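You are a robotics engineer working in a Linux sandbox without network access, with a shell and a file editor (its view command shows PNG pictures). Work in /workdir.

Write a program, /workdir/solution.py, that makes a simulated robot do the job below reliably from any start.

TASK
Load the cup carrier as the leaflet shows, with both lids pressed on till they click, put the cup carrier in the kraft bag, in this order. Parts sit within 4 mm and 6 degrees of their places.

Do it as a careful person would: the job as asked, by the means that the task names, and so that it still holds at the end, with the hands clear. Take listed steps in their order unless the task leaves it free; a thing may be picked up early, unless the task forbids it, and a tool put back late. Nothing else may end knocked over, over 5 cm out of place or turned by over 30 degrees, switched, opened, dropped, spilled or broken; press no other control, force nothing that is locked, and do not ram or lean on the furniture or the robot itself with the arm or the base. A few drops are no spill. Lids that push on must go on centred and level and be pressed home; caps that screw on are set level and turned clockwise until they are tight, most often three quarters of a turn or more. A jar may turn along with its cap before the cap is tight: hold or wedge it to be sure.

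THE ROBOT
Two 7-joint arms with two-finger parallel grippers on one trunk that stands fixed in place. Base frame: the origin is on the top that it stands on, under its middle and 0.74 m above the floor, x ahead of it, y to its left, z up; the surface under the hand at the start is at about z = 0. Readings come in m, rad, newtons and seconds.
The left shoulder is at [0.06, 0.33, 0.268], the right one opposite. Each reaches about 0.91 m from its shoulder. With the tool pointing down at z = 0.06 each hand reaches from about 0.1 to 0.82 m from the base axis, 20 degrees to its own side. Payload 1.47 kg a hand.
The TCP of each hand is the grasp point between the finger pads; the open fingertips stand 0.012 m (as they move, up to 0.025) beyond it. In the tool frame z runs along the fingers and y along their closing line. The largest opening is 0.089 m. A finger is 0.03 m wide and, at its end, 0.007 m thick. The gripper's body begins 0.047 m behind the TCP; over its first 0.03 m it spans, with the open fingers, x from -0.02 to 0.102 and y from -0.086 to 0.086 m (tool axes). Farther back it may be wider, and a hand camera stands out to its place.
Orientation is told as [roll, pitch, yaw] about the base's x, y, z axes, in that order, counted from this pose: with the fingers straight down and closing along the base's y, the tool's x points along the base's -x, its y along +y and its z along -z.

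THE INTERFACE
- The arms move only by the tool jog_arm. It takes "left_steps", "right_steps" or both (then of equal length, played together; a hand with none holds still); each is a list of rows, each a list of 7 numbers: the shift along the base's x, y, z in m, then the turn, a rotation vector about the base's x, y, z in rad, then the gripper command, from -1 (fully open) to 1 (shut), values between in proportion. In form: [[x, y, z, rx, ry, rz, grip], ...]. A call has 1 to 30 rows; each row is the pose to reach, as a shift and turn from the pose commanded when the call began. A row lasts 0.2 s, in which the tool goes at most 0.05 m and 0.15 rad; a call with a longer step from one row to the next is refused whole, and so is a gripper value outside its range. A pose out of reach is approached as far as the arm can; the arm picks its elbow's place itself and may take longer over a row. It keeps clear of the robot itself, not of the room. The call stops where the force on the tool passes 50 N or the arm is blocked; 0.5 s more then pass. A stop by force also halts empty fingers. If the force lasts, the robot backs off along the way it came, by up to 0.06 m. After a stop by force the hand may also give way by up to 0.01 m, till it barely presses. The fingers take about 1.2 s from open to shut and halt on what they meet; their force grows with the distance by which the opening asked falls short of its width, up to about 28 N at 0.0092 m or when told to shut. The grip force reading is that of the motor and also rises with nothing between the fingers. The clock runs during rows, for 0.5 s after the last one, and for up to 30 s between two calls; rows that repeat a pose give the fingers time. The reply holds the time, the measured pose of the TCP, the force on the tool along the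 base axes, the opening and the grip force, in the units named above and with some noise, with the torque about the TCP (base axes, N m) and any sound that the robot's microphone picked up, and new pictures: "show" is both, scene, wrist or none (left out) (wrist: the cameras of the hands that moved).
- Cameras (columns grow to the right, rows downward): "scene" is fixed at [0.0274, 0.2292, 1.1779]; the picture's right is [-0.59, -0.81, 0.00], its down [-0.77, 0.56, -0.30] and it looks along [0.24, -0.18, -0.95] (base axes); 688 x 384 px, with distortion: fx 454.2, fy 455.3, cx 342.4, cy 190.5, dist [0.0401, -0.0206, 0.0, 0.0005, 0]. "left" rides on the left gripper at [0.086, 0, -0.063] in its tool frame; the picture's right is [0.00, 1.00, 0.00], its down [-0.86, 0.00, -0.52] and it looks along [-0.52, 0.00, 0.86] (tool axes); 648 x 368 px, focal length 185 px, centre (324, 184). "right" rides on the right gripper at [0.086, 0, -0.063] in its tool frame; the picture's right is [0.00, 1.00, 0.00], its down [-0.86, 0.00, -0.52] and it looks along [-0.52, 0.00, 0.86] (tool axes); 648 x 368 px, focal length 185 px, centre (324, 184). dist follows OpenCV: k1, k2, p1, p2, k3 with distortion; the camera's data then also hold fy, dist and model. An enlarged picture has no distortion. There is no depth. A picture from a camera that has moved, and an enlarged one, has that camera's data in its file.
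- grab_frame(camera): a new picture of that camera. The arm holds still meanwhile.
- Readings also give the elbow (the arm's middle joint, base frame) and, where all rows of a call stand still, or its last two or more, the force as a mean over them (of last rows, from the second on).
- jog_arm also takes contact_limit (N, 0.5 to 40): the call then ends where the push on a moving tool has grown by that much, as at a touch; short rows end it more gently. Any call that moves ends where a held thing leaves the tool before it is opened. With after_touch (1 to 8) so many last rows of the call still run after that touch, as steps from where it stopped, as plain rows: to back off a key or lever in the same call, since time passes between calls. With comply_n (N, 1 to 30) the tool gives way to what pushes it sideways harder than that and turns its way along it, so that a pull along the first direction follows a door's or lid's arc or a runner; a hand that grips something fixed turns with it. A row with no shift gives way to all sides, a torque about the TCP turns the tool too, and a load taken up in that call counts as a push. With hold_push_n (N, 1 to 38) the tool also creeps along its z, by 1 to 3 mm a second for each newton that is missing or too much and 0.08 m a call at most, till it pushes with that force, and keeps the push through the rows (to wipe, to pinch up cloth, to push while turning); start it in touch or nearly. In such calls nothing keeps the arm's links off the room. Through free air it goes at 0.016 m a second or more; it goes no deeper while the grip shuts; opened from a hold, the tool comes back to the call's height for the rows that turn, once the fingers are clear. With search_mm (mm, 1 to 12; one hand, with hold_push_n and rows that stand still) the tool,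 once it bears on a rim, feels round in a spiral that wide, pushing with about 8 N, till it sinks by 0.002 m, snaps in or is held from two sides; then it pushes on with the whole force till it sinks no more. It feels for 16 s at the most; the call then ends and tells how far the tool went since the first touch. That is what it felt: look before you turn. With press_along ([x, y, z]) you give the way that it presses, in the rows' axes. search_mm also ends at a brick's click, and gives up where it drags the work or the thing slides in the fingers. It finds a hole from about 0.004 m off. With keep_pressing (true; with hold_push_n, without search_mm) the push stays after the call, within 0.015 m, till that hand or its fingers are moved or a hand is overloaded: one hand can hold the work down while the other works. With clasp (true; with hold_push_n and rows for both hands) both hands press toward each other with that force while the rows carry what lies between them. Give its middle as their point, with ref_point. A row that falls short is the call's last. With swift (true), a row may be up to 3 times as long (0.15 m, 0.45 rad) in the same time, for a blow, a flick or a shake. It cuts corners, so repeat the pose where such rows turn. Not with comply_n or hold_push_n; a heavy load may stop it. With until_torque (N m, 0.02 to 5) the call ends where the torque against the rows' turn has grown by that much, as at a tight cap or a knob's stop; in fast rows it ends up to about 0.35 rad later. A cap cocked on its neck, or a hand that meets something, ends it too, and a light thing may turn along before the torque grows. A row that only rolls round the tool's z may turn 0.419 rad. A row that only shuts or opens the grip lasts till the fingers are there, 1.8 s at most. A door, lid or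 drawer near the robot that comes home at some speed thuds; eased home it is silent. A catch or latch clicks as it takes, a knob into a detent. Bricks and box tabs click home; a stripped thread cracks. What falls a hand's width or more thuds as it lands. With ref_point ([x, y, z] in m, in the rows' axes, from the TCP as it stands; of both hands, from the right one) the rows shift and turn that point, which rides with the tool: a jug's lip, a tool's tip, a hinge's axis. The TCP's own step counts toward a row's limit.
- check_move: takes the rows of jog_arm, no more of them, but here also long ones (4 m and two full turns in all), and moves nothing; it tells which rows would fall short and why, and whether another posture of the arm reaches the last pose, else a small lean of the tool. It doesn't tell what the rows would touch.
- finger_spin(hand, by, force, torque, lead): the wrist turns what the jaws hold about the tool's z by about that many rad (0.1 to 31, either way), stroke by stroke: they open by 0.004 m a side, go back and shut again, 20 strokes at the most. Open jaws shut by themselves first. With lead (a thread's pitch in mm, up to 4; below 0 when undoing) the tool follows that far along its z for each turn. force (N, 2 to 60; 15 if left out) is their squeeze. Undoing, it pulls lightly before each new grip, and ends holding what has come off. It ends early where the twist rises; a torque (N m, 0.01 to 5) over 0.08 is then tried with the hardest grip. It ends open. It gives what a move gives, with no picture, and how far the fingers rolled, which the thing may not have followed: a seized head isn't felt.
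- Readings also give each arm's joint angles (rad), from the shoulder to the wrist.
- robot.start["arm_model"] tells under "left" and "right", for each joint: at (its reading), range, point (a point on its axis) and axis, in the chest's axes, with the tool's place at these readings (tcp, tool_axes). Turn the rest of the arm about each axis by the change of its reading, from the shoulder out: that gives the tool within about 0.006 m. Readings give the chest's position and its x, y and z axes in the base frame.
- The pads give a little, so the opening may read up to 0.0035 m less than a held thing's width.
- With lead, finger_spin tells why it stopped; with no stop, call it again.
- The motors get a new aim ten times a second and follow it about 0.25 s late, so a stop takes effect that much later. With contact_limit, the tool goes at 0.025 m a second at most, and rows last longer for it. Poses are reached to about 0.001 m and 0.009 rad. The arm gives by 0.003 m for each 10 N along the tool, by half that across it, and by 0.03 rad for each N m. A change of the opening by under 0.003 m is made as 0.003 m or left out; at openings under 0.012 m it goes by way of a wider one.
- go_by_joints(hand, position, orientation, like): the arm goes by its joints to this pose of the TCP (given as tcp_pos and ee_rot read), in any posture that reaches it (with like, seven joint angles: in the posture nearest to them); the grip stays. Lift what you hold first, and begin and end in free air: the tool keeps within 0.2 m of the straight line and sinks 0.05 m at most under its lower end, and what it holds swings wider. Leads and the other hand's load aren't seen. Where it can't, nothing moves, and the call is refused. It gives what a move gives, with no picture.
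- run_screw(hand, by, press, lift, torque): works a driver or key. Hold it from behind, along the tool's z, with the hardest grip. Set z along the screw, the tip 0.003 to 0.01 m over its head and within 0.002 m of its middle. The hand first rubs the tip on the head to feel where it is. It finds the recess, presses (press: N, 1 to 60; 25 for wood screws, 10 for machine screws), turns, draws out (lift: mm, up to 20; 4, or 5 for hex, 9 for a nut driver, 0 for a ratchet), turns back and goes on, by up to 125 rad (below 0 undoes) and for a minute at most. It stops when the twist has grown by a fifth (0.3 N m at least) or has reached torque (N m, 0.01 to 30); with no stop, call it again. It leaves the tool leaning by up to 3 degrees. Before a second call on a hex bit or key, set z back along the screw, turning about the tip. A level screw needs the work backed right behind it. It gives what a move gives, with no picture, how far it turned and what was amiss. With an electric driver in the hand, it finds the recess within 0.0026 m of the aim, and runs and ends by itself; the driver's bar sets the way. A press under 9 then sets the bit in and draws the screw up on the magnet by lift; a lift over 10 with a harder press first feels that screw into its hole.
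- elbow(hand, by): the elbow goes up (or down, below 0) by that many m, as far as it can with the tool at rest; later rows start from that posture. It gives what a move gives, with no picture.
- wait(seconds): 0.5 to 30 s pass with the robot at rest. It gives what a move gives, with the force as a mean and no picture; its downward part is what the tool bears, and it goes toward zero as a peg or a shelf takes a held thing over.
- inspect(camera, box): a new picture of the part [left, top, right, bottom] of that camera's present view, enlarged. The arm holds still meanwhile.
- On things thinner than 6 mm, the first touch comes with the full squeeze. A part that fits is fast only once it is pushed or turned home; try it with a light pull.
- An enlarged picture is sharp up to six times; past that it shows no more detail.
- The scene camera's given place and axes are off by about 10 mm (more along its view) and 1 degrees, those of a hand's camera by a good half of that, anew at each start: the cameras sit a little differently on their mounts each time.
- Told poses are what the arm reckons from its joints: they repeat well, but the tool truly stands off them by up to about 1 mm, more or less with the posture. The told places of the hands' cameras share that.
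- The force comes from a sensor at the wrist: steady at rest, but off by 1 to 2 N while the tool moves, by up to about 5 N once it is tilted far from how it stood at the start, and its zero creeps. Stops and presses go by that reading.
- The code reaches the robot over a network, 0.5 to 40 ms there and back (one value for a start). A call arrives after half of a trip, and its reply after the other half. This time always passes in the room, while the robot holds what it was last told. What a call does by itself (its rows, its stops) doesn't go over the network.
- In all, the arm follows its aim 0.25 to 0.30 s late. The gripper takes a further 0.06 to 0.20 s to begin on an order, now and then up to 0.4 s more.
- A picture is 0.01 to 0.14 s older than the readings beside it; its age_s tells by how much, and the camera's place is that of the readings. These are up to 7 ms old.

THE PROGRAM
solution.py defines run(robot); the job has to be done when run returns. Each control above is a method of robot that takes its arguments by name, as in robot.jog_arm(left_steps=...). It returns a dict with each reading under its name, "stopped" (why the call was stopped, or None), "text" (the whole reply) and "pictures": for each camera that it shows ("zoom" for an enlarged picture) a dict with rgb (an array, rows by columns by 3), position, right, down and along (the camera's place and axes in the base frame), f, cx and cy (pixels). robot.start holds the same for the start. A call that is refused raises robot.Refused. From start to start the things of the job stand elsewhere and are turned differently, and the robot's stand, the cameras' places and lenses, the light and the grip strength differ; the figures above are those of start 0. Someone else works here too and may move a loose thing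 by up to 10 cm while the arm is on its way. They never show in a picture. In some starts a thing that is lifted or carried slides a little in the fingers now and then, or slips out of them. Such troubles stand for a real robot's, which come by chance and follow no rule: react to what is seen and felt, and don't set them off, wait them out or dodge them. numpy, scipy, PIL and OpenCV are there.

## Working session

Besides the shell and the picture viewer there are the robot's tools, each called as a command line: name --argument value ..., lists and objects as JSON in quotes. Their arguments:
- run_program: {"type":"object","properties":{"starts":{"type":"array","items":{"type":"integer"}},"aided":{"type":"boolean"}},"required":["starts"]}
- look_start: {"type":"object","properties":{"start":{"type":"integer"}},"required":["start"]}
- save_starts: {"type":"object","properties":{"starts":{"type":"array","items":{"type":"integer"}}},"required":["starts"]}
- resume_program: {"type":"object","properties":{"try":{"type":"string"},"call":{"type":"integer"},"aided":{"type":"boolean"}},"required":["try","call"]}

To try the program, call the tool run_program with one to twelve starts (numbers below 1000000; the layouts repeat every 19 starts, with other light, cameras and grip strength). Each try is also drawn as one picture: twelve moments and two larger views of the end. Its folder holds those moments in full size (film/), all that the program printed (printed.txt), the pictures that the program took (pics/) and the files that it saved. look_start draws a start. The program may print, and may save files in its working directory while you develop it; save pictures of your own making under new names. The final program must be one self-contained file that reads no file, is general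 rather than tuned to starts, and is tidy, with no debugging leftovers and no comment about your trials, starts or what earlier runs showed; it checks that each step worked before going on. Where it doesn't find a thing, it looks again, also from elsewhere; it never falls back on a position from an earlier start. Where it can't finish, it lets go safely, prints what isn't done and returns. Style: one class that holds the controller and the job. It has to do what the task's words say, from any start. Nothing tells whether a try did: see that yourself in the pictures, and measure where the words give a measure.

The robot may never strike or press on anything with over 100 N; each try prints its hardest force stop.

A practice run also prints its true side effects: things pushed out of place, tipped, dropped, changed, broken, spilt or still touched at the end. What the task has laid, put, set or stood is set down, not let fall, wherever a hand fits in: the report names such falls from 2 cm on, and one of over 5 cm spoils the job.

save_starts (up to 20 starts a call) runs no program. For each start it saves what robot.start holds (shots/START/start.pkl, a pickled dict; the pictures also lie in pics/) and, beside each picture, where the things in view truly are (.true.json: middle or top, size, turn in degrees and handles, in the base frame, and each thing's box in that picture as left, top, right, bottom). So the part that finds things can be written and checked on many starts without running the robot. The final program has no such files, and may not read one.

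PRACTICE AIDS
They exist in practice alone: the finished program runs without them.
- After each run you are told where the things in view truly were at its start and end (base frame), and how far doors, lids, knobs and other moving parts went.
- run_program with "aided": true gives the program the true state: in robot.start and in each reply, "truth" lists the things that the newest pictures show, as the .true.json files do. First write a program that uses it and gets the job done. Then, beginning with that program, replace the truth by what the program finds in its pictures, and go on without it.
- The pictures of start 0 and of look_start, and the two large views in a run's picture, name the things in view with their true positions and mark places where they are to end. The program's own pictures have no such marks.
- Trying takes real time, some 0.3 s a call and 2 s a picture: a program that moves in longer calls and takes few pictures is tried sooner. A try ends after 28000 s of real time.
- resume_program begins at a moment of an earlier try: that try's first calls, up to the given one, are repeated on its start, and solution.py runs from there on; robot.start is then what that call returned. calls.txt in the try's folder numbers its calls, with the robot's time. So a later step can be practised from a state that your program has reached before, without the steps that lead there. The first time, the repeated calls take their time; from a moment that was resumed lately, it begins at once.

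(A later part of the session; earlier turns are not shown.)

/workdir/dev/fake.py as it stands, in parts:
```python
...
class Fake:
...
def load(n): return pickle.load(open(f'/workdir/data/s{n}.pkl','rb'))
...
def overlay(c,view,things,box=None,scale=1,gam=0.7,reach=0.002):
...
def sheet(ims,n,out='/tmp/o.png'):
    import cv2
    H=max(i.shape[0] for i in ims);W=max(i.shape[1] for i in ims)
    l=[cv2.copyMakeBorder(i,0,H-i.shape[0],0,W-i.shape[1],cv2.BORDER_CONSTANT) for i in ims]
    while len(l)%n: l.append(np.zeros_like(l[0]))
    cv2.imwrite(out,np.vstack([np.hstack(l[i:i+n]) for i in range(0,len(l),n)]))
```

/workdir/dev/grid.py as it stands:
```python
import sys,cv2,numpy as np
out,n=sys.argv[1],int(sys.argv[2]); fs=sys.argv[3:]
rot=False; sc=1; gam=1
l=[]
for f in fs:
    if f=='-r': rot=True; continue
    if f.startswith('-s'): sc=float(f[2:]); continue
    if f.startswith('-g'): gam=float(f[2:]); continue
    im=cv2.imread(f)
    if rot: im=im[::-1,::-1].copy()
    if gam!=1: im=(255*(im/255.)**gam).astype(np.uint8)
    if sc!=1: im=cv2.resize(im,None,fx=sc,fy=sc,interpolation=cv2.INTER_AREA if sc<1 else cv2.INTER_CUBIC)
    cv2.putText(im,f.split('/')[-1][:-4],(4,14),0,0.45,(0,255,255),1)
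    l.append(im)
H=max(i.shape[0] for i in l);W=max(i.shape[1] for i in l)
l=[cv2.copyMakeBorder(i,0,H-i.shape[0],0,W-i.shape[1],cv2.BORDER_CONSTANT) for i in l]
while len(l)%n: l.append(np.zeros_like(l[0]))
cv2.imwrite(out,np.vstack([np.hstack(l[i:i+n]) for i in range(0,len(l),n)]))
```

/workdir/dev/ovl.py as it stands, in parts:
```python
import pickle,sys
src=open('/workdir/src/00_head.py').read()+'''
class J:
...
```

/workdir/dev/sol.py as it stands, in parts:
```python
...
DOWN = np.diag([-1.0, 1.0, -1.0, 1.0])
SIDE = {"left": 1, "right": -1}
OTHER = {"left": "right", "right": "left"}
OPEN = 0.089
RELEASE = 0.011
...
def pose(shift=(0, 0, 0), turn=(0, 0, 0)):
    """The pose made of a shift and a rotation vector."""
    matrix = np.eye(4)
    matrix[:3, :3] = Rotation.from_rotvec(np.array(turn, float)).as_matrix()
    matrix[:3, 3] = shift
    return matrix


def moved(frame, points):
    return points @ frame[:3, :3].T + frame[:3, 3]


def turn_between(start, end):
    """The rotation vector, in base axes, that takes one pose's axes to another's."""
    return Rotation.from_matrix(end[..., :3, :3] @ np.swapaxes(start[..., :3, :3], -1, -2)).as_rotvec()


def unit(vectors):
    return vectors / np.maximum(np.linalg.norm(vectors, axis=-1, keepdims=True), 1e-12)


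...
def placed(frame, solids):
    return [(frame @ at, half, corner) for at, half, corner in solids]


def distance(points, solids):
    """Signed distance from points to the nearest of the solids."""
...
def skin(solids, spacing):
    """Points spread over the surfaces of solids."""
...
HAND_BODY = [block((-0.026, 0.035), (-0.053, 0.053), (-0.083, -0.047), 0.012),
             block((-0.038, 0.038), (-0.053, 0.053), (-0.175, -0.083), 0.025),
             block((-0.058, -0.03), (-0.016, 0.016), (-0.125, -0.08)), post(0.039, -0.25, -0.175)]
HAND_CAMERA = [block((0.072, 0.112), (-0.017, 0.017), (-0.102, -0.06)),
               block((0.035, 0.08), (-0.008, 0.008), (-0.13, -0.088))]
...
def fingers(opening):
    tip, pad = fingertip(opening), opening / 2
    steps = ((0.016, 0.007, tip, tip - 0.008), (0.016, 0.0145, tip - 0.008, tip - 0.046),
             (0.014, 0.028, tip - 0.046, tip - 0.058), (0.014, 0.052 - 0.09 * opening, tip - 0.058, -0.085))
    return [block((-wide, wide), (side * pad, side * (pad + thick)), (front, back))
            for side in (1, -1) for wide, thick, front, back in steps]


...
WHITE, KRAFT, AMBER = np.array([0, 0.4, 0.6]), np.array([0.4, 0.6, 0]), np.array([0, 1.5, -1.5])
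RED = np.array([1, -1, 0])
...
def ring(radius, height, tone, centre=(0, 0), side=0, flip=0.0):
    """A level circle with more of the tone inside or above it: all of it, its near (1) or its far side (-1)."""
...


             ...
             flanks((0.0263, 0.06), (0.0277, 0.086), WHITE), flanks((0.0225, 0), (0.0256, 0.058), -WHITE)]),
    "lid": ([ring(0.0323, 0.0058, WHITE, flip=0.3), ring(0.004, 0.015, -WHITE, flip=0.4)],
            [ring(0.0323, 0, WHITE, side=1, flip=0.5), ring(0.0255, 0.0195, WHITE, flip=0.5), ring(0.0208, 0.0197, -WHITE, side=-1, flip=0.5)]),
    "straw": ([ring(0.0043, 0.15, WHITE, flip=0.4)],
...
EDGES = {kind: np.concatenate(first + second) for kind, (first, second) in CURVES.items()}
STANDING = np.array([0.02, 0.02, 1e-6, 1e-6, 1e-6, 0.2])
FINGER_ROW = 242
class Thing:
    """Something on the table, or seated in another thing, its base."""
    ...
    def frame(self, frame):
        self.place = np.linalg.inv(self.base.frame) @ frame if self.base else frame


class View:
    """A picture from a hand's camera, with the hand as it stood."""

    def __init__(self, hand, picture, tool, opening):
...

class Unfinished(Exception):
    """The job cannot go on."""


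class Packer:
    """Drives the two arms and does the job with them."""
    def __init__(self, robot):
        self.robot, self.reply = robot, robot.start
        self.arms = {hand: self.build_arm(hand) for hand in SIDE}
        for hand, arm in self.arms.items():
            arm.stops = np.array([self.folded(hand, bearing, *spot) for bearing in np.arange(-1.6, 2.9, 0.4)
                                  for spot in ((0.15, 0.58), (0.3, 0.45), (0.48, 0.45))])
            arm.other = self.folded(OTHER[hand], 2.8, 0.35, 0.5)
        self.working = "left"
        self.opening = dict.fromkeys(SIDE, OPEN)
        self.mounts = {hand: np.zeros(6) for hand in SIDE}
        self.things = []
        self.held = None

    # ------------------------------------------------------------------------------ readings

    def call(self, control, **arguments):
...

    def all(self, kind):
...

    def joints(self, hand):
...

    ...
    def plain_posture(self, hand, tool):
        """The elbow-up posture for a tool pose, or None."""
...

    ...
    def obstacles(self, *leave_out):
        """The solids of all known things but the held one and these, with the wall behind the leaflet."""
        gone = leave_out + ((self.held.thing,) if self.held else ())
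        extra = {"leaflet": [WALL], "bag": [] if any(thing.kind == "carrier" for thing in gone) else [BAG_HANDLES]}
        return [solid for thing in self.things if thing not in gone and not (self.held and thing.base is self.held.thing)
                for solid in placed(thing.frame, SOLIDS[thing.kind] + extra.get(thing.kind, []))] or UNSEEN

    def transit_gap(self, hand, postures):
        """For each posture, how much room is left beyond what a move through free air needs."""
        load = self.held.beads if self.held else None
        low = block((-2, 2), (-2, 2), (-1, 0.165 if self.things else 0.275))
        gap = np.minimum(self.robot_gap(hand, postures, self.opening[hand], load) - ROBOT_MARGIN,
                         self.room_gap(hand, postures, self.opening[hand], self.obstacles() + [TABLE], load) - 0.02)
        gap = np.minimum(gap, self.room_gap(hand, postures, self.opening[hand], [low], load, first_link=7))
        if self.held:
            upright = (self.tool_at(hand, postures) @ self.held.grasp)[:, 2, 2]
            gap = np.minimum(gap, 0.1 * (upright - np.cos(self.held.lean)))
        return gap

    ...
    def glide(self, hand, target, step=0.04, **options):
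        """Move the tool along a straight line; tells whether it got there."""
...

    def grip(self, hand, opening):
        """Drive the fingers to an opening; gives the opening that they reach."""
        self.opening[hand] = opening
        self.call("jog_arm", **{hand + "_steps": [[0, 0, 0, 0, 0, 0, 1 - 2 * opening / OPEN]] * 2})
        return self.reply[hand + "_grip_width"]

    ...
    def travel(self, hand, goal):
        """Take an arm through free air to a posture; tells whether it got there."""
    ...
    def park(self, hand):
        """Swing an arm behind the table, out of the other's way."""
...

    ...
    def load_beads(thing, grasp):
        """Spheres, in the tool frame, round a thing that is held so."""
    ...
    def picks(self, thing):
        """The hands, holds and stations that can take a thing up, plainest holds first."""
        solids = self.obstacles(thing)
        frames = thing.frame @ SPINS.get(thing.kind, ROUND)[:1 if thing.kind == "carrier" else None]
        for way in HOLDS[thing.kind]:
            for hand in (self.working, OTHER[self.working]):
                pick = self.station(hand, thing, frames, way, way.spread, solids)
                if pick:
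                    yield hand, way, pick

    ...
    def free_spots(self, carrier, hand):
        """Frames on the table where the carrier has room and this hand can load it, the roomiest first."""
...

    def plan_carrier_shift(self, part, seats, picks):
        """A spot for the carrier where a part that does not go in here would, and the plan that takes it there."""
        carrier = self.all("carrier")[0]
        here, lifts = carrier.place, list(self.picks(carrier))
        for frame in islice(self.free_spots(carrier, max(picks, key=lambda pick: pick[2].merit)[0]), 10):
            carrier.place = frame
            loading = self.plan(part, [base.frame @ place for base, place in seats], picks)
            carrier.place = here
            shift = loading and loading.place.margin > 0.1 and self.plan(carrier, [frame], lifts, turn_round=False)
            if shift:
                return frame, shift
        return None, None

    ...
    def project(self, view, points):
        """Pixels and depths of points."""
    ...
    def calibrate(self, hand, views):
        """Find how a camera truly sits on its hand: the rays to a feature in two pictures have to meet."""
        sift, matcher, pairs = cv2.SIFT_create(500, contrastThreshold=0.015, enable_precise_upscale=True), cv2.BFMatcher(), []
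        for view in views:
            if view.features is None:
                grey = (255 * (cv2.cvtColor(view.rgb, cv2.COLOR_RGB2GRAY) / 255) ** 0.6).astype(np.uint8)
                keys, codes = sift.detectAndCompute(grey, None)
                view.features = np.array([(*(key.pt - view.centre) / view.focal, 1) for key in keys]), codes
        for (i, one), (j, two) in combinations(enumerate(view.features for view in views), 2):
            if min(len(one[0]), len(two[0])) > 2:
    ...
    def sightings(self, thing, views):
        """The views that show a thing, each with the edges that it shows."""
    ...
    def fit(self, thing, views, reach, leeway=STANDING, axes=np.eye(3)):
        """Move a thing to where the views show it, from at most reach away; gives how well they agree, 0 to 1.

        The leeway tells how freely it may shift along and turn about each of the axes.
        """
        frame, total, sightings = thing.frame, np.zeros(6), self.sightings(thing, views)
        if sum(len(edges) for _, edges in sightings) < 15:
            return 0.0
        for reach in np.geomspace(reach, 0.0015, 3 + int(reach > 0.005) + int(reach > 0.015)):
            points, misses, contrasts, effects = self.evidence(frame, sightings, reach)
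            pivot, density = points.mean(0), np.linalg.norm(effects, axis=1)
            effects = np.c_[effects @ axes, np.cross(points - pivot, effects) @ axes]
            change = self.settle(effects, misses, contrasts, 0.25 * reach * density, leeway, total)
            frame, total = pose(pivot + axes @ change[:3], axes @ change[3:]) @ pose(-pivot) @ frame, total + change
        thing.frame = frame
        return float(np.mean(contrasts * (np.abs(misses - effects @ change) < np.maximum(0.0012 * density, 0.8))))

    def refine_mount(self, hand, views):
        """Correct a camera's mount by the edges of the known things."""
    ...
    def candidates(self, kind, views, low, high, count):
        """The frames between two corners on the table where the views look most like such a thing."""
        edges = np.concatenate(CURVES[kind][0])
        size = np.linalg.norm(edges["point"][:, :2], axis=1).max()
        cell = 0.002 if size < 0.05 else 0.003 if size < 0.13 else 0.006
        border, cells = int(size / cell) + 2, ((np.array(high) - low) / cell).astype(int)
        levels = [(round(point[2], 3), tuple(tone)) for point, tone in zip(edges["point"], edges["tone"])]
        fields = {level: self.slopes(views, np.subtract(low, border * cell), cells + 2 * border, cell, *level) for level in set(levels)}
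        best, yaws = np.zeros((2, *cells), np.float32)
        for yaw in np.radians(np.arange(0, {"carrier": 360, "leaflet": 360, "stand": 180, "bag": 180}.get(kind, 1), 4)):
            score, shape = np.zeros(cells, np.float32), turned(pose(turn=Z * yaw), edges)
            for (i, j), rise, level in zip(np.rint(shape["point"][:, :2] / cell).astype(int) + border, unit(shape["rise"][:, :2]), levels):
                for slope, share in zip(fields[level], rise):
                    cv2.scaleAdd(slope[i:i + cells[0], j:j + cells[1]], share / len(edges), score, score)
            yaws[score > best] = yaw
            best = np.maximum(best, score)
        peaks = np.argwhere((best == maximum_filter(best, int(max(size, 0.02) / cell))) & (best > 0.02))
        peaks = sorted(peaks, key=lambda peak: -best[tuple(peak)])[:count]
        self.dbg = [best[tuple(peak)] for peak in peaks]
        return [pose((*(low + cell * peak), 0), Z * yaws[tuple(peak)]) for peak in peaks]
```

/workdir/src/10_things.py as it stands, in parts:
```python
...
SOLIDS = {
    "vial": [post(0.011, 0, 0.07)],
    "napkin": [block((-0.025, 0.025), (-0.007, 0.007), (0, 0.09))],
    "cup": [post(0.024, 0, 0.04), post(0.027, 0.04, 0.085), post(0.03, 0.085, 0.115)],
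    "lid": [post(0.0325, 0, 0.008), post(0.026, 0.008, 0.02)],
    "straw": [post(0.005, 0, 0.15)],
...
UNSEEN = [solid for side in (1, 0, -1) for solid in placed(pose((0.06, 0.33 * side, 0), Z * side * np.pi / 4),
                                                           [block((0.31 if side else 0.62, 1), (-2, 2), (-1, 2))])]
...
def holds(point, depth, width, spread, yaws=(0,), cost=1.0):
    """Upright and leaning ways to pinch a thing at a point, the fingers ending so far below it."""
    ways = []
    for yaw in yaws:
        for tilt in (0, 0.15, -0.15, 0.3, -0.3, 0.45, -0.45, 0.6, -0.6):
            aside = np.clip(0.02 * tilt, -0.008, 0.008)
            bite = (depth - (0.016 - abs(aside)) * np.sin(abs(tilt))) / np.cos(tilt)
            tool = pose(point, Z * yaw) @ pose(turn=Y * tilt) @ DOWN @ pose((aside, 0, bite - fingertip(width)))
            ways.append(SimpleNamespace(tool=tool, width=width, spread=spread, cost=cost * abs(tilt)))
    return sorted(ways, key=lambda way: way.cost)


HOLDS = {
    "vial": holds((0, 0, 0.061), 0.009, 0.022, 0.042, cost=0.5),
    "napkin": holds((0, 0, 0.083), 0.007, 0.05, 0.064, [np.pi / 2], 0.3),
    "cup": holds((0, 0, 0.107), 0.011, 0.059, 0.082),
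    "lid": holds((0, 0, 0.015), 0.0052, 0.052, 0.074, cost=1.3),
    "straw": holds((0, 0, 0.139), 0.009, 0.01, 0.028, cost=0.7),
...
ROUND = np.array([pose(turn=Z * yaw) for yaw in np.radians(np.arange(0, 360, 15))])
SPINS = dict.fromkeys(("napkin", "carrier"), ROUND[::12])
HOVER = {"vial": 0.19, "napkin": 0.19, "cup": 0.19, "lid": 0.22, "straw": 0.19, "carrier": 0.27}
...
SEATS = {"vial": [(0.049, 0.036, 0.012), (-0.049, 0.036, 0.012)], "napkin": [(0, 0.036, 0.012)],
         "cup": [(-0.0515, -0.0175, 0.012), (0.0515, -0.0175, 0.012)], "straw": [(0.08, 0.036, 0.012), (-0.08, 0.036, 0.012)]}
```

```bash
cd /workdir && python3 - <<'E'
p='/workdir/src/12_edges.py'; s=open(p).read()
s=s.replace('''            [ring(0.0323, 0, WHITE, side=1, flip=0.5), ring(0.0255, 0.0195, WHITE, flip=0.5), ring(0.0208, 0.0197, -WHITE, side=-1, flip=0.5)]),''','''            [ring(0.0322, 0, WHITE, side=1, flip=0.5), ring(0.0249, 0.0197, WHITE, flip=0.5), ring(0.0208, 0.0197, -WHITE, flip=0.5)]),''')
s=s.replace("ring(0.0323, 0.0058, WHITE, flip=0.3), ring(0.004, 0.015,","ring(0.0322, 0.0057, WHITE, flip=0.3), ring(0.0038, 0.015,")
s=s.replace('''STANDING = np.array([0.02, 0.02, 1e-6, 1e-6, 1e-6, 0.2])
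''','''
# How freely a fit may shift a thing along x, y and z and turn it about them; in the fingers, those of the tool.
STANDING = np.array([0.02, 0.02, 1e-6, 1e-6, 1e-6, 0.2])
NEARBY = np.array([0.02, 0.02, 0.0005, 1e-6, 1e-6, 0.2])
LEANING = np.array([0.005, 0.005, 0.002, 0.02, 0.02, 0.03])
GRIPPED = np.array([0.003, 0.0005, 0.003, 0.004, 0.04, 0.004])
''')
open(p,'w').write(s)
p='/workdir/src/30_motion.py'; s=open(p).read()
s=s.replace('''        return [solid for thing in self.things if thing not in gone and not (self.held and thing.base is self.held.thing)
                for solid in placed(thing.frame, SOLIDS[thing.kind] + extra.get(thing.kind, []))] or UNSEEN
''','''        return [solid for thing in self.things if not any(thing.rests_on(other) for other in gone)
                for solid in placed(thing.frame, SOLIDS[thing.kind] + extra.get(thing.kind, []))] + ([] if self.all("leaflet") else UNSEEN)
''')
s=s.replace('0.165 if self.things else 0.275','0.165 if self.all("bag") else 0.275')
s+='''
    def use(self, hand):
        self.park(OTHER[hand])
        self.working = hand
'''
open(p,'w').write(s)
p='/workdir/src/15_class.py'; s=open(p).read()
s=s.replace('''        self.place = np.linalg.inv(self.base.frame) @ frame if self.base else frame
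''','''        self.place = np.linalg.inv(self.base.frame) @ frame if self.base else frame

    def rests_on(self, other):
        """Whether it is the other thing or goes along with it."""
        return self is other or bool(self.base and self.base.rests_on(other))
''')
s=s.replace('''        self.held = None
''','''        self.held = None
        self.vouched = []
''')
s=s.replace('''class Unfinished(Exception):
    """The job cannot go on."""
''','''class Missing(Exception):
    """The things given are not seen where they were."""


class Unfinished(Exception):
    """The job cannot go on."""
''')
open(p,'w').write(s)
p='/workdir/src/50_see.py'; s=open(p).read()
s=s.replace("        self.dbg = [best[tuple(peak)] for peak in peaks]\n","")
s=s.replace('''        if sum(len(edges) for _, edges in sightings) < 15:
            return 0.0
''','''        if sum(len(edges) for _, edges in sightings) < 12:
            return 0.0
''')
open(p,'w').write(s)
p='/workdir/src/00_head.py'; s=open(p).read()
s=s.replace('''def unit(vectors):''','''def upright(frame, pivot):
    """A frame with its lean taken out by a turn about one of its own points."""
    return pose(moved(frame, pivot), Z * np.arctan2(frame[1, 0] - frame[0, 1], frame[0, 0] + frame[1, 1])) @ pose(-pivot)


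def unit(vectors):''')
open(p,'w').write(s)
p='/workdir/src/10_things.py'; s=open(p).read()
s=s.replace("SimpleNamespace(tool=tool, width","SimpleNamespace(tool=tool, point=np.array(point), width")
s+='''STOCK = [("napkin", (0.05, 0, 0.005)), ("straw", (-0.025, 0, 0.005)), ("straw", (-0.075, 0, 0.005))]
COUNTS = {"leaflet": 1, "bag": 1, "carrier": 1, "stand": 1, "cup": 2, "lid": 2, "vial": 2}
SPOTS = {"right": [(0.3, -0.28), (0.26, -0.06), (0.3, -0.5), (0.42, -0.1), (0.1, -0.58)],
         "left": [(0.26, 0.06), (0.3, 0.28), (0.25, 0.52), (0.08, 0.58), (0.42, 0.2)]}
'''
open(p,'w').write(s)
E
cat > src/60_find.py <<'E'

    def find(self, kind, views, low, high):
        """Things of a kind that the views show between two corners, clear of the known ones, the surest first."""
        found = [Thing(kind, frame) for frame in self.candidates(kind, views, low, high, 6)]
        scores = {thing: self.fit(thing, views, 0.02 if kind in ("leaflet", "bag") else 0.006) for thing in found}
        for thing in sorted(found, key=scores.get, reverse=True):
            solids = [solid for other in self.things for solid in placed(other.frame, SOLIDS[other.kind])]
            if scores[thing] > SURE.get(kind, 0.3) and distance(moved(thing.frame, skin(SOLIDS[kind], 0.02)), solids).min() > -0.004:
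                if kind == "bag" and thing.frame[0, 0] < 0:
                    thing.frame = thing.frame @ ROUND[12]
                yield thing

    def redness(self, cup, views):
        """How much redder than green the dot on a cup looks."""
        values = []
        for view in views:
            pixels, depth = self.project(view, moved(cup.frame, np.array([(0, 0, 0.115), (0.015, 0, 0.115)])))
            if depth[0] > 0.05 and (np.abs(pixels - view.size / 2) < view.size / 2 - 2).all():
                dot, white = view.rgb[tuple(np.rint(pixels).astype(int).T[::-1])] + 10.0
                values.append(RED @ (dot / white))
        return np.median(values)

    # ------------------------------------------------------------------------------ looking

    def look(self):
        hand = self.working
        self.call("wait", seconds=0.5)
        return View(hand, self.robot.grab_frame(camera=hand)["pictures"][hand], self.tool(hand), self.reply[hand + "_grip_width"])

    def close_up(self, view, thing):
        """An enlarged picture of a thing from where a view was just taken."""
        pixels, _ = self.project(view, moved(thing.frame, skin(SOLIDS[thing.kind][:1 if thing.kind == "carrier" else None], 0.02)))
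        low, high = np.clip([pixels.min(0) - 10, pixels.max(0) + 10], 0, view.size)
        half = np.maximum((high - low) / 2, view.size / 10)
        middle = np.clip((low + high) / 2, half, view.size - half)
        box = np.r_[middle - half, middle + half].astype(int).tolist()
        return View(view.hand, self.robot.inspect(camera=view.hand, box=box)["pictures"]["zoom"], view.tool, self.reply[view.hand + "_grip_width"])

    def sweep(self, hand, spot):
        """Views from all round a spot on the table."""
        self.use(hand)
        postures = []
        for k in range(5):
            stance = (pose((0, 0.2 if self.held.thing.kind == "carrier" else 0.05, HOVER[self.held.thing.kind])) @ np.linalg.inv(self.held.grasp)
                      if self.held else pose(Z * 0.34, Y * 0.25 * (k % 3 - 1)) @ DOWN)
            posture = self.plain_posture(hand, pose((*spot, 0), Z * (0.4 * np.pi * k + 3 * spot[1])) @ stance)
            if posture is not None and self.transit_gap(hand, posture[None])[0] > 0:
                postures.append(posture)
        postures.sort(key=lambda posture: posture[6], reverse=bool(self.joints(hand)[6] > 0))
        return [self.look() for posture in postures if self.travel(hand, posture)]

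    def survey(self):
        """Calibrate both cameras and find all things, looking from more spots until none is missing."""
        views, near = [], np.array([-0.15, -0.75])
        for hand, spots in SPOTS.items():
            own = self.sweep(hand, spots[0]) + self.sweep(hand, spots[1])
            if self.calibrate(hand, own) < 40:
                raise Unfinished(f"the {hand} camera shows too little to be calibrated")
            views += own
        self.things = list(islice(self.find("leaflet", views, near, (0.8, 0.9)), 1))
        for more in ([("left", 2), ("left", 3)], [("left", 4), ("right", 3), ("right", 2)], [("right", 4)]):
            views += [view for hand, number in more for view in self.sweep(hand, SPOTS[hand][number])]
            self.things = []
            for kind, count in COUNTS.items():
                for thing in islice(self.find(kind, views, near, (0.8 if kind == "leaflet" else 0.62, 0.85)), count):
                    self.things.append(thing)
            missing = [kind for kind, count in COUNTS.items() if len(self.all(kind)) < count]
            if not missing:
                break
        else:
            raise Unfinished("not found: " + ", ".join(missing))
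        stand = self.all("stand")[0]
        stocks = [[Thing(kind, turn @ pose(place), stand) for kind, place in STOCK] for turn in ROUND[::12]]
        self.things += max(stocks, key=lambda stock: sum(self.fit(thing, views, 0.004, LEANING) for thing in stock))
        for _ in range(2):
            for hand in SIDE:
                self.refine_mount(hand, views)
            for thing in self.things:
                self.fit(thing, views, 0.004, LEANING if thing.base else STANDING)
        for cup, colour in zip(sorted(self.all("cup"), key=lambda cup: self.redness(cup, views)), ("green", "red")):
            cup.colour = colour

    def watch(self, thing):
        """Measure a thing from where the hand stands, and see that those around it are still in place."""
        view, missing = self.look(), []
        for other in self.things:
            if (other.base or other.kind == "leaflet" or self.held and other is self.held.thing
                    or np.linalg.norm(other.frame[:2, 3] - thing.frame[:2, 3]) > 0.3):
                continue
            before, shown = other.place, sum(len(edges) for _, edges in self.sightings(other, [view])) / len(EDGES[other.kind])
            score = self.fit(other, [view], 0.006)
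            if score < SURE.get(other.kind, 0.3):
                other.place = before
                if shown > 0.35 and other not in self.vouched:
                    missing.append(other)
        if missing:
            raise Missing(*missing)
        before, leeway = thing.place, LEANING if thing.base and thing.kind != "carrier" else NEARBY
        if thing.kind != "bag" and self.fit(thing, [self.close_up(view, thing)], 0.004, leeway) < SURE.get(thing.kind, 0.3):
            thing.place = before
            if thing not in self.vouched:
                raise Missing(thing)
        return view

    def find_again(self, thing):
        """Look for a thing from all round its last place, and from farther spots if need be."""
        last, views = thing.frame, []
        hand = self.working if self.held else min(SIDE, key=lambda side: np.linalg.norm(last[:3, 3] - self.arms[side].shoulder))
        home = self.arms[hand].shoulder[:2] + (0.25, 0)
        self.vouched.append(thing)
        for share, radius in ((0, 0.13), (0.5, 0.13), (1, 0.3)):
            views += self.sweep(hand, last[:2, 3] + share * (home - last[:2, 3]))
            if len(views) < 3:
                continue
            if self.fit(thing, views, 0.006, LEANING if thing.base else STANDING) > SURE.get(thing.kind, 0.3) + 0.07:
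                return
            thing.frame = last
            everything, self.things = self.things, [other for other in self.things if not other.rests_on(thing)]
            found = next(self.find(thing.kind, views, last[:2, 3] - radius, last[:2, 3] + radius), None)
            self.things = everything
            if found:
                backward = thing.kind == "stand" and found.frame[:3, 0] @ last[:3, 0] < 0
                thing.base, thing.place = None, found.frame @ ROUND[12 * backward]
                return
        raise Unfinished(f"a {thing.kind} is gone")
E
cat > src/70_job.py <<'E'

    # ------------------------------------------------------------------------------ handling

    def rise(self):
        """Take the working hand straight up to where it can travel."""
        hand = self.working
        tool = self.tool(hand)
        up = HOVER[self.held.thing.kind] - (tool @ self.held.grasp)[2, 3] if self.held else self.hover - tool[2, 3]
        if up > 0.002:
            self.glide(hand, pose(Z * up) @ tool, 0.02 if self.held else 0.03)

    def still_held(self):
        """Update the frame of the held thing; tells whether the fingers still have it."""
        held = self.held
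        if self.reply[self.working + "_grip_width"] < held.width - 0.004:
            self.held = None
            raise Missing(held.thing)
        held.thing.frame = self.tool(self.working) @ held.grasp

    def measure_grasp(self, view):
        held = self.held
        self.still_held()
        if self.fit(held.thing, [self.close_up(view, held.thing)], 0.003, GRIPPED, view.tool[:3, :3]) > 0.25:
            held.grasp = np.linalg.inv(view.tool) @ held.thing.frame
        self.still_held()

    def take(self, thing, plan):
        """Pick a thing up as planned."""
        hand, way = plan.hand, plan.way
        relative = np.linalg.inv(upright(thing.frame, way.point)) @ plan.pick.tool
        self.use(hand)
        self.grip(hand, way.spread)
        if not self.travel(hand, plan.pick.above):
            raise Unfinished(f"the {hand} arm finds no way to a {thing.kind}")
        self.hover = self.tool(hand)[2, 3]
        for up in (0.04, 0):
            self.watch(thing)
            if not self.glide(hand, pose(Z * up) @ upright(thing.frame, way.point) @ relative, 0.02 if up else 0.005,
                              **({} if up else {"contact_limit": 5})):
                raise Missing(thing)
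        width = self.grip(hand, max(way.width - 0.011, 0))
        if abs(width - way.width) > 0.004:
            self.grip(hand, way.spread)
            raise Missing(thing)
        grasp = np.linalg.inv(self.tool(hand)) @ thing.frame
        grasp[1, 3] -= moved(grasp, way.point)[1]
        thing.base, thing.place = None, thing.frame
        self.held = SimpleNamespace(thing=thing, way=way, width=width, grasp=grasp, beads=self.load_beads(thing, grasp),
                                    lean=0.12 if thing.kind in ("cup", "carrier") else 0.5)
        self.measure_grasp(self.look())
        self.rise()
        self.still_held()

    def put(self, place, base, seat):
        """Set the held thing into a seat of another thing, or of the table, and let go."""
        hand, held, thing = self.working, self.held, self.held.thing
        goal = Thing(thing.kind, seat, base)
        goal.frame = place.tool @ np.linalg.inv(held.way.tool)
        if not self.travel(hand, place.above):
            self.still_held()
            raise Unfinished(f"the {hand} arm finds no way on with a {thing.kind}")
        self.hover = self.tool(hand)[2, 3]
        for up in (APPROACH[thing.kind] if base else 0.03, -0.004):
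            self.still_held()
            self.measure_grasp(self.watch(base) if base else self.look())
            self.glide(hand, pose(Z * up) @ goal.frame @ np.linalg.inv(held.grasp), 0.02 if up > 0 else 0.005,
                       **({} if up > 0 else {"contact_limit": WEIGHT.get(thing.kind, 0) + 4}))
        self.still_held()
        if thing.frame[2, 3] - goal.frame[2, 3] > 0.004:
            self.rise()
            return
        if thing.kind == "lid" and base:
            goal.place = goal.place @ pose(-Z * 0.005)
            for force in (22, 28, 34):
                self.call("jog_arm", **{hand + "_steps": [[0, 0, 0, 0, 0, 0, 1 - 2 * self.opening[hand] / OPEN]] * 6},
                          hold_push_n=force, press_along=[0, 0, -1])
                if "snap" in self.reply["text"]:
                    break
        self.grip(hand, held.way.width + RELEASE)
        self.held, thing.base, thing.place = None, base, goal.place
        self.rise()
        self.watch(thing)

    # ------------------------------------------------------------------------------ the job

    def seats(self, thing):
        """The places, each a base and a pose in it, where a thing may end."""
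        if thing.kind == "carrier":
            return [(self.all("bag")[0], pose((x, 0, 0.001), Z * np.pi / 2)) for x in (0, 0.012)]
        if thing.kind == "lid":
            seats = [(cup, pose(Z * 0.115)) for cup in self.all("cup")]
        else:
            seats = [(self.all("carrier")[0], pose(seat)) for seat in SEATS[thing.kind]]
        if thing.kind == "cup":
            return [seats[thing.colour == "green"]]
        return [(base, seat) for base, seat in seats
                if not any(other is not thing and other.base is base and np.linalg.norm(other.place[:2, 3] - seat[:2, 3]) < 0.01 for other in self.things)]

    def seated(self, thing):
        leeway = 0.025 if thing.kind == "carrier" else 0.0035
        return any(thing.base is base and thing.place[2, 2] > np.cos(0.09)
                   and np.abs(thing.place[:3, 3] - seat[:3, 3] + Z * 0.005 * (thing.kind == "lid")).max() < leeway for base, seat in self.seats(thing))

    def advance(self, thing):
        """Do the next move toward seating a thing."""
        seats = self.seats(thing)
        targets = [base.frame @ seat for base, seat in seats]
        if self.held:
            plan = self.plan(thing, targets, [(self.working, self.held.way, SimpleNamespace(merit=1))])
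            if not plan:
                raise Unfinished("no place")
        else:
            plan = self.plan(thing, targets, self.picks(thing))
            if thing.kind != "carrier" and (not plan or plan.place.margin < 0.08):
                spot, shift = self.plan_carrier_shift(thing, seats)
                if shift:
                    self.take(self.all("carrier")[0], shift)
                    self.put(shift.place, None, spot)
                    return
            if not plan:
                raise Unfinished(f"no hand can bring a {thing.kind} to its place")
            self.take(thing, plan)
        self.put(plan.place, *seats[plan.number])

    def deliver(self, thing):
        self.vouched = []
        for _ in range(10):
            try:
                self.advance(thing)
            except Missing as missing:
                self.rise()
                for other in missing.args:
                    self.find_again(other)
            if self.seated(thing):
                return
        raise Unfinished(f"a {thing.kind} does not go into its place")

    def work(self):
        try:
            self.survey()
            for kind in ("vial", "napkin", "cup", "lid", "straw", "carrier"):
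                for thing in sorted(self.all(kind), key=lambda thing: thing.colour != "red"):
                    self.deliver(thing)
            self.park(self.working)
        except Unfinished as reason:
            print("Not finished:", reason)


def run(robot):
    Packer(robot).work()
E
cat >> src/10_things.py <<'E'
APPROACH = {"vial": 0.046, "napkin": 0.046, "cup": 0.05, "lid": 0.03, "straw": 0.046, "carrier": 0.17}
WEIGHT = {"cup": 2.5, "carrier": 6}
SURE = {"bag": 0.15}
E
python3 - <<'E'
p='/workdir/src/40_plan.py'; s=open(p).read()
a=s.index('    def plan_carrier_shift')
s=s[:a]+'''    def plan_carrier_shift(self, part, seats):
        """A spot for the carrier where a part that does not go in here would, and the plan that takes it there."""
        carrier = self.all("carrier")[0]
        here, lifts = carrier.place, list(self.picks(carrier))
        carrier.place = pose(-Z)
        hand = max(self.picks(part), key=lambda pick: pick[2].merit, default=[self.working])[0]
        for frame in islice(self.free_spots(carrier, hand), 12):
            carrier.place = frame
            loading = self.plan(part, [base.frame @ place for base, place in seats], self.picks(part))
            carrier.place = here
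            shift = loading and loading.place.margin > 0.1 and self.plan(carrier, [frame], lifts, turn_round=False)
            if shift:
                return frame, shift
        carrier.place = here
        return None, None
'''
s=s.replace("        frames = thing.frame @ SPINS.get(thing.kind, ROUND)[:1 if thing.kind == \"carrier\" else None]\n","        frames = upright(thing.frame, HOLDS[thing.kind][0].point) @ SPINS.get(thing.kind, ROUND)[:1 if thing.kind == \"carrier\" else None]\n")
open(p,'w').write(s)
p='/workdir/src/15_class.py'; s=open(p).read()
s=s.replace('''        self.vouched = []
''','''        self.vouched = []
        self.hover = 0.3
''')
open(p,'w').write(s)
E
cat > dev/trace.py <<'E'


# ---- development trace
import pickle, time, traceback, sys
np.set_printoptions(precision=1, suppress=True, linewidth=200)
NAMES = {'cup carrier': 'carrier', 'black tea cup': 'cup', 'green tea cup': 'cup', 'syrup vial': 'vial', 'paper-wrapped straw': 'straw',
         'napkin bundle': 'napkin', 'sip lid': 'lid', 'kraft bag': 'bag', 'leaflet': 'leaflet', 'straw stand': 'stand'}
MID = dict(carrier=0.0885, cup=0.0575, vial=0.035, straw=0.075, napkin=0.045, lid=0.01, bag=0.075, leaflet=0.133, stand=0.02)


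class Spy:
    def __init__(s, robot, log):
        s.r, s.log, s.truth, s.start, s.Refused, s.n, s.time = robot, log, [], robot.start, robot.Refused, 0, 0

    def __getattr__(s, name):
        def f(**kw):
            s.n += 1
            try: r = getattr(s.r, name)(**kw)
            except s.Refused as e:
                s.log('  REFUSED', name, str(e)[:200]); raise
            s.time = r.get('time', s.time)
            if r.get('truth') is not None and r.get('pictures'): s.truth = r['truth']
            heard = [l for l in r['text'].split('\n') if l.startswith('heard')]
            if r['stopped'] or heard or 'hold_push_n' in kw:
                h = 'left' if 'left_steps' in kw or kw.get('hand') == 'left' else 'right'
                s.log('  ', name, str(r['stopped'])[:110], heard, np.array(r.get(h + '_tcp_pos', 0)) * 1e3, r.get(h + '_contact_force'), r.get(h + '_grip_width'))
            return r
        return f


class Traced(Packer):
    def __init__(s, robot):
        s.file = open('trace.txt', 'w'); s.fits = []; s.depth = 0; s.quiet = False
        super().__init__(Spy(robot, s.log))

    def log(s, *a):
        print('%4d %5.0f' % (s.robot.n, s.robot.time), *a, file=s.file, flush=True)

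    def err(s, thing):
        c = moved(thing.frame, Z * MID[thing.kind])
        T = [t for t in s.robot.truth if NAMES.get(t['name']) == thing.kind]
        if not T: return ''
        t = min(T, key=lambda t: np.linalg.norm(c - t['centre']))
        return 'err %s tilt %.1f/%s' % ((c - t['centre']) * 1e3, np.degrees(np.arccos(min(thing.frame[2, 2], 1))), t.get('tilt'))

    def fit(s, thing, views, reach, leeway=STANDING, axes=np.eye(3)):
        before = thing.frame
        state = [(t.kind, t.frame, t is thing) for t in s.things]
        q = super().fit(thing, views, reach, leeway, axes)
        if len(views) == 1 and not s.quiet:
            zoom = views[0].focal > 190
            n = sum(len(e) for _, e in s.sightings(thing, views))
            if zoom or n > 0.3 * len(EDGES[thing.kind]):
                d = (moved(thing.frame, Z * MID[thing.kind]) - moved(before, Z * MID[thing.kind])) @ axes * 1e3
                if zoom or q < 0.36:
                    s.log('   fit#%d' % len(s.fits), 'HELD' if leeway is GRIPPED else 'zoom' if zoom else 'wide', thing.kind, 'q %.2f n %d' % (q, n), 'd', d, np.degrees(turn_between(before, thing.frame) @ axes), s.err(thing))
                s.fits.append(dict(kind=thing.kind, before=before, after=thing.frame, view=views[0], reach=reach, leeway=leeway, axes=axes, q=q, state=state,
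                                   mounts={h: m.copy() for h, m in s.mounts.items()}, truth=s.robot.truth, call=s.robot.n))
        return q

    def survey(s):
        super().survey()
        s.log('survey', [(t.kind, t.colour, (t.frame[:3, 3] * 1e3).round().tolist()) for t in s.things])

    def take(s, thing, plan):
        s.log('TAKE', thing.kind, plan.hand, 'tilt %.0f' % np.degrees(np.arcsin(plan.way.tool[:3, 2] @ np.cross(plan.way.tool[:3, 1], Z))), 'margins %.2f %.2f' % (plan.pick.margin, plan.place.margin), thing.frame[:3, 3] * 1e3)
        super().take(thing, plan)

    def put(s, place, base, seat):
        thing = s.held.thing
        s.log('PUT', thing.kind, base and base.kind, 'width %.4f' % s.held.width)
        super().put(place, base, seat)
        s.log('  done' if not s.held else '  NOT IN', thing.place[:3, 3] * 1e3)

    def find_again(s, thing):
        before = thing.frame
        s.log('FIND AGAIN', thing.kind); print('find again', thing.kind, s.robot.n)
        super().find_again(thing)
        s.log('  found', (thing.frame[:3, 3] - before[:3, 3]) * 1e3)


def run(robot):
    c = Traced(robot)
    try: c.work()
    except Exception:
        traceback.print_exc(file=c.file); traceback.print_exc(limit=-2, file=sys.stdout)
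    finally:
        for f in c.fits:
            if not isinstance(f['view'], dict): f['view'] = vars(f['view'])
        pickle.dump(c.fits, open('fits.pkl', 'wb')); c.file.close()
E
./build.sh dev/trace.py; sed -i 's/^cd .workdir; cat.*/cd \/workdir; cat src\/[0-9]*.py > dev\/sol.py; cat dev\/sol.py "$@" > solution.py/' build.sh; ./build.sh dev/trace.py; python3 -c "import solution"; df -h /workdir | tail -1
```

```text
/dev/vda        252G  2.8G   79G   4% /
```

run_program --starts '[0]' --aided true

```text
start 0: the program ran to its end; ended at 158 s after 123 calls; force stops 0; side effects: syrup vial is still touched; picture: runs/013_start0/film.png
truly, at the start (base frame, m): cup carrier middle [0.266, -0.155, 0.089], turned -19.0 degrees; black tea cup middle [0.265, 0.016, 0.058], turned -67.0 degrees; syrup vial middle [0.437, 0.349, 0.035], turned 159.0 degrees; green tea cup middle [0.176, 0.116, 0.058], turned 2.0 degrees; syrup vial middle [0.171, 0.26, 0.035], turned -115.0 degrees; paper-wrapped straw middle [0.409, 0.272, 0.08], turned -74.0 degrees; paper-wrapped straw middle [0.361, 0.258, 0.08], turned -74.0 degrees; napkin bundle middle [0.289, 0.238, 0.05], turned -164.0 degrees; sip lid middle [0.406, 0.027, 0.01], turned -129.0 degrees; sip lid middle [0.007, 0.131, 0.01], turned -161.0 degrees; kraft bag middle [0.259, -0.41, 0.075]
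truly, at the end (base frame, m): cup carrier middle [0.266, -0.162, 0.088], turned -17.0 degrees; black tea cup middle [0.265, 0.016, 0.058], turned -67.0 degrees; syrup vial middle [0.326, -0.136, 0.224], turned -55.0 degrees; green tea cup middle [0.176, 0.116, 0.058], turned 2.0 degrees; syrup vial middle [0.171, 0.26, 0.035], turned -115.0 degrees; paper-wrapped straw middle [0.409, 0.272, 0.08], turned -74.0 degrees; paper-wrapped straw middle [0.361, 0.258, 0.08], turned -74.0 degrees; napkin bundle middle [0.289, 0.238, 0.05], turned -164.0 degrees; sip lid middle [0.406, 0.027, 0.01], turned -129.0 degrees; sip lid middle [0.007, 0.131, 0.01], turned -161.0 degrees; kraft bag middle [0.259, -0.41, 0.075]; leaflet middle [0.616, 0.06, 0.133], turned -85.0 degrees
Not finished: the left arm finds no way on with a vial
```

```bash
cd /workdir && cat runs/013_start0/trace.txt; tail -25 runs/013_start0/calls.txt | cut -c1-250
```

```text
  96   115 survey [('leaflet', None, [613.0, 60.0, -0.0]), ('bag', None, [255.0, -409.0, -0.0]), ('carrier', None, [267.0, -154.0, -0.0]), ('stand', None, [337.0, 252.0, -0.0]), ('cup', 'red', [265.0, 17.0, 0.0]), ('cup', 'green', [176.0, 116.0, -0.0]), ('lid', None, [406.0, 28.0, 0.0]), ('lid', None, [7.0, 132.0, 0.0]), ('vial', None, [437.0, 350.0, 0.0]), ('vial', None, [171.0, 261.0, 0.0]), ('napkin', None, [289.0, 239.0, 5.0]), ('straw', None, [361.0, 258.0, 5.0]), ('straw', None, [409.0, 271.0, 5.0])]
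  96   115 TAKE vial left tilt 17 margins 1.00 0.95 [436.9 349.6   0. ]
 101   134    fit#3 zoom vial q 0.78 n 71 d [0.1 0.1 0. ] [ 0. -0. -0.] err [-0.   1.1  0. ] tilt 0.0/0
 105   138    fit#6 zoom vial q 0.76 n 73 d [0.2 0.3 0.1] [ 0. -0. -0.] err [-0.4  0.8  0.1] tilt 0.0/0
 110   143    fit#7 HELD vial q 0.68 n 55 d [ 0.4 -0.2 -0.6] [ 0. -0. -0.] err [0.2 0.6 0.5] tilt 0.0/0
 111   145 PUT vial carrier width 0.0220
 115   148    fit#12 zoom carrier q 0.88 n 212 d [ 0.2  0.2 -0. ] [ 0.  -0.  -0.2] err [ 1.4  0.9 -0.5] tilt 0.0/0
 116   148    fit#13 HELD vial q 0.55 n 56 d [ 0.1  0.  -0.4] [ 0.  -0.1 -0. ] err [1.  0.1 0.9] tilt 0.3/0
 120   155    fit#16 zoom carrier q 0.73 n 172 d [0.2 0.1 0.1] [-0.  -0.   0.2] err [0.4 1.8 0.6] tilt 0.0/0
 121   155    fit#17 HELD vial q 0.54 n 57 d [0.7 0.1 0. ] [-0.  0. -0.] err [-0.9  1.   0.6] tilt 0.2/0
 122   156    jog_arm stopped in row 2 (left hand): the force on the tool changed by as much as was asked; the commanded pose now li [] [ 326.8 -138.   138.7] [-1.2, -0.2, 2.0] 0.022
 123   158   NOT IN [ 324.2 -137.1   59.5]
 123   158 PUT vial carrier width 0.0220
99 134.5 s wait
100 134.5 s grab_frame
101 134.6 s inspect
102 136.7 s jog_arm
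103 137.7 s wait
104 137.8 s grab_frame
105 137.8 s inspect
106 140.2 s jog_arm
107 141.7 s jog_arm
108 142.7 s wait
109 142.7 s grab_frame
110 142.8 s inspect
111 145.3 s jog_arm
112 147.4 s go_by_joints
113 148.4 s wait
114 148.4 s grab_frame
115 148.5 s inspect
116 148.6 s inspect
117 153.8 s jog_arm
118 154.9 s wait
119 154.9 s grab_frame
120 154.9 s inspect
121 155.0 s inspect
122 156.0 s jog_arm
123 157.9 s jog_arm
```

```bash
cd /workdir && cat >> dev/fake.py <<'E'
def fits(run):
    import sol,glob
    F=pickle.load(open(glob.glob(f'/workdir/runs/{int(run):03d}_*')[0]+'/fits.pkl','rb'))
    for f in F:
        v=sol.View.__new__(sol.View); v.__dict__.update(f['view']); f['view']=v
    return F
def restore(f,c=None,key='before'):
    import sol
    c=c or sol.Packer(Fake(0)); c.mounts=f['mounts']; c.things=[sol.Thing(k,fr) for k,fr,me in f['state'] if not me]
    t=sol.Thing(f['kind'],f[key]); c.things.append(t); return c,t
E
cat > dev/show.py <<'E'
import sys; sys.path.insert(0,'dev')
from fake import *
F=fits(sys.argv[1]); ims=[]
import cv2
for i in map(int,sys.argv[2:]):
    c,t=restore(F[i],key='after'); v=F[i]['view']; im=overlay(c,v,[t],scale=min(1,648/max(v.size))); cv2.putText(im,'#%d %s %.2f f%d'%(i,t.kind,F[i]['q'],v.focal),(4,14),0,0.5,(0,255,255),1); ims.append(im)
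sheet(ims,3)
E
python3 dev/show.py 13 6 7 12 14 16 17; ls runs/013_start0/film
```

```text
00_0s.png
01_12s.png
02_25s.png
03_37s.png
04_52s.png
05_65s.png
06_77s.png
07_92s.png
08_105s.png
09_130s.png
10_145s.png
11_158s.png
```

View /tmp/o.png

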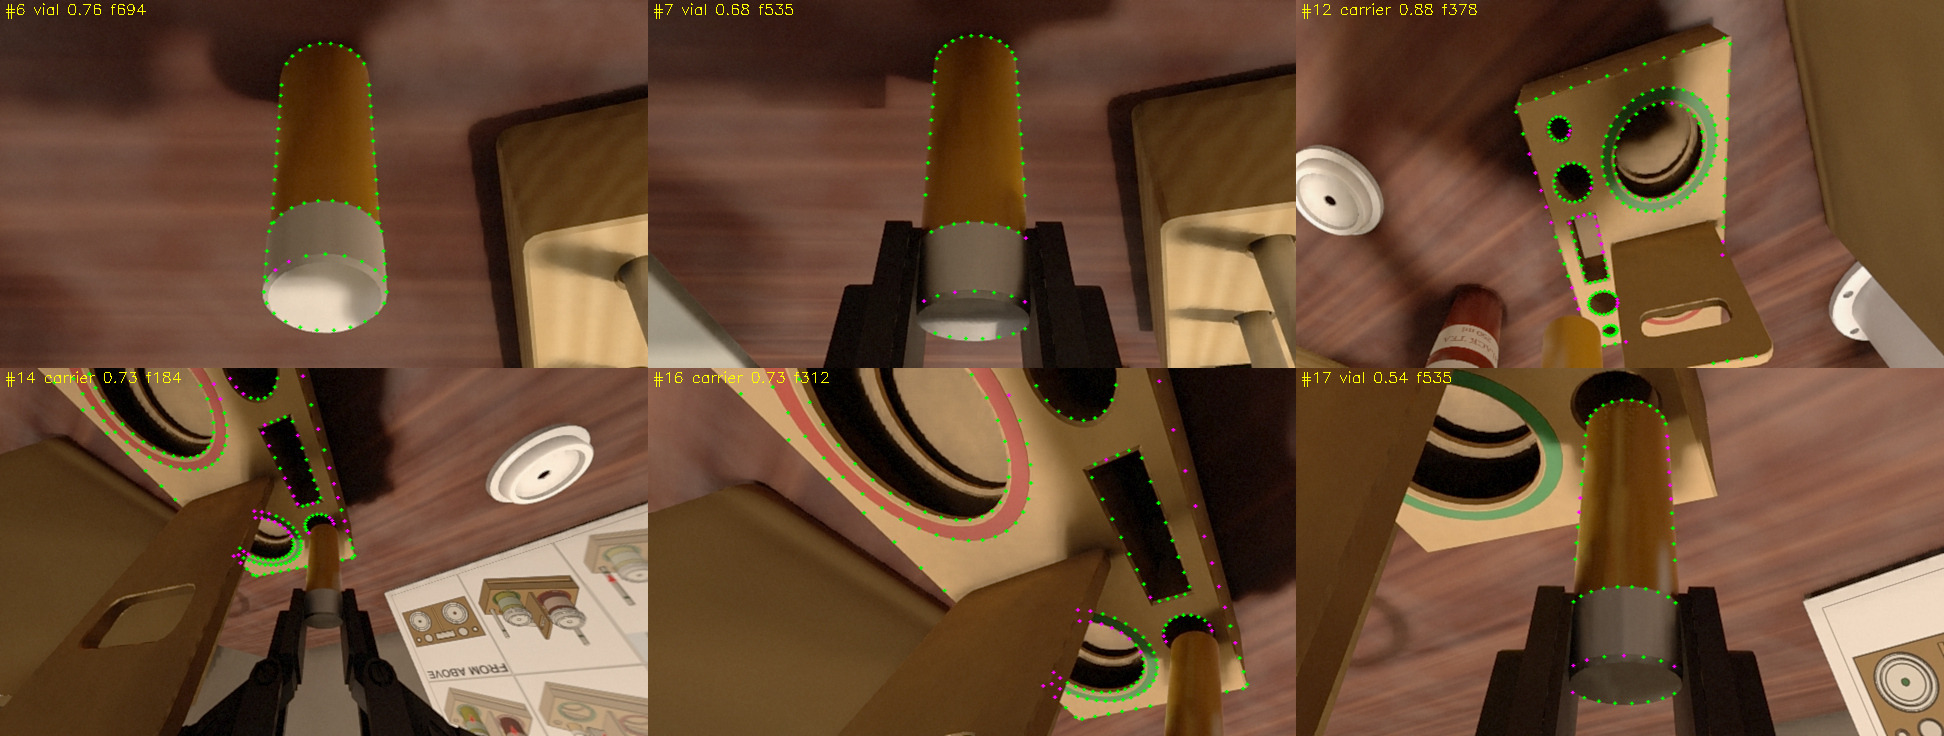

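```bash
cd /workdir && cat > /tmp/x.py <<'E'
import sys; sys.path.insert(0,'dev')
from fake import *; from sol import *
F=fits(13); f=F[16]; tool=f['view'].tool; car=f['after']
print(tool); print(np.linalg.inv(car)@tool)
P=moved(np.linalg.inv(tool)@car,np.array([(0,y,z) for y in(-0.049,-0.014,0.021) for z in(0.177,0.13)])); print(P)
pts=moved(np.linalg.inv(tool)@car,skin(SOLIDS['carrier'],0.004))
for dz in (0,0.01,0.02,0.046):
    q=pts+tool[:3,:3].T@Z*dz
    print(dz,[round(distance(q,[s]).min(),4) for s in HAND_BODY+HAND_CAMERA+fingers(0.022)])
E
python3 /tmp/x.py; python3 dev/grid.py /tmp/o.png 2 runs/013_start0/film/10_145s.png runs/013_start0/film/11_158s.png; ls runs/013_start0/pics | tail -5
```

```text
[[-0.785  0.572  0.236  0.327]
 [ 0.545  0.82  -0.173 -0.138]
 [-0.293 -0.007 -0.956  0.139]
 [ 0.     0.     0.     1.   ]]
[[-0.911  0.305  0.277  0.052]
 [ 0.289  0.952 -0.095  0.039]
 [-0.293 -0.007 -0.956  0.139]
 [ 0.     0.     0.     1.   ]]
[[ 0.01  -0.1   -0.043]
 [ 0.024 -0.099  0.002]
 [ 0.021 -0.066 -0.046]
 [ 0.034 -0.066 -0.001]
 [ 0.031 -0.033 -0.049]
 [ 0.044 -0.033 -0.004]]
0 [np.float64(-0.0026), np.float64(0.033), np.float64(0.068), np.float64(0.1253), np.float64(0.0433), np.float64(0.0461), np.float64(0.0526), np.float64(0.0472), np.float64(0.0467), np.float64(0.0454), np.float64(0.0335), np.float64(0.0205), np.float64(0.0149), np.float64(0.005)]
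0.01 [np.float64(-0.0105), np.float64(0.0234), np.float64(0.0615), np.float64(0.1156), np.float64(0.0433), np.float64(0.0389), np.float64(0.0503), np.float64(0.0472), np.float64(0.0467), np.float64(0.0447), np.float64(0.0335), np.float64(0.0205), np.float64(0.0148), np.float64(0.0022)]
0.02 [np.float64(-0.014), np.float64(0.0139), np.float64(0.056), np.float64(0.106), np.float64(0.0433), np.float64(0.0331), np.float64(0.0403), np.float64(0.0472), np.float64(0.0467), np.float64(0.0441), np.float64(0.0335), np.float64(0.0205), np.float64(0.0149), np.float64(0.0002)]
0.046 [np.float64(-0.0138), np.float64(-0.011), np.float64(0.0475), np.float64(0.081), np.float64(0.0433), np.float64(0.0292), np.float64(0.0144), np.float64(0.022), np.float64(0.0467), np.float64(0.0436), np.float64(0.0146), np.float64(0.0205), np.float64(0.0148), np.float64(-0.0028)]
140_left.png
141_zoom.json
141_zoom.png
142_zoom.json
142_zoom.png
```

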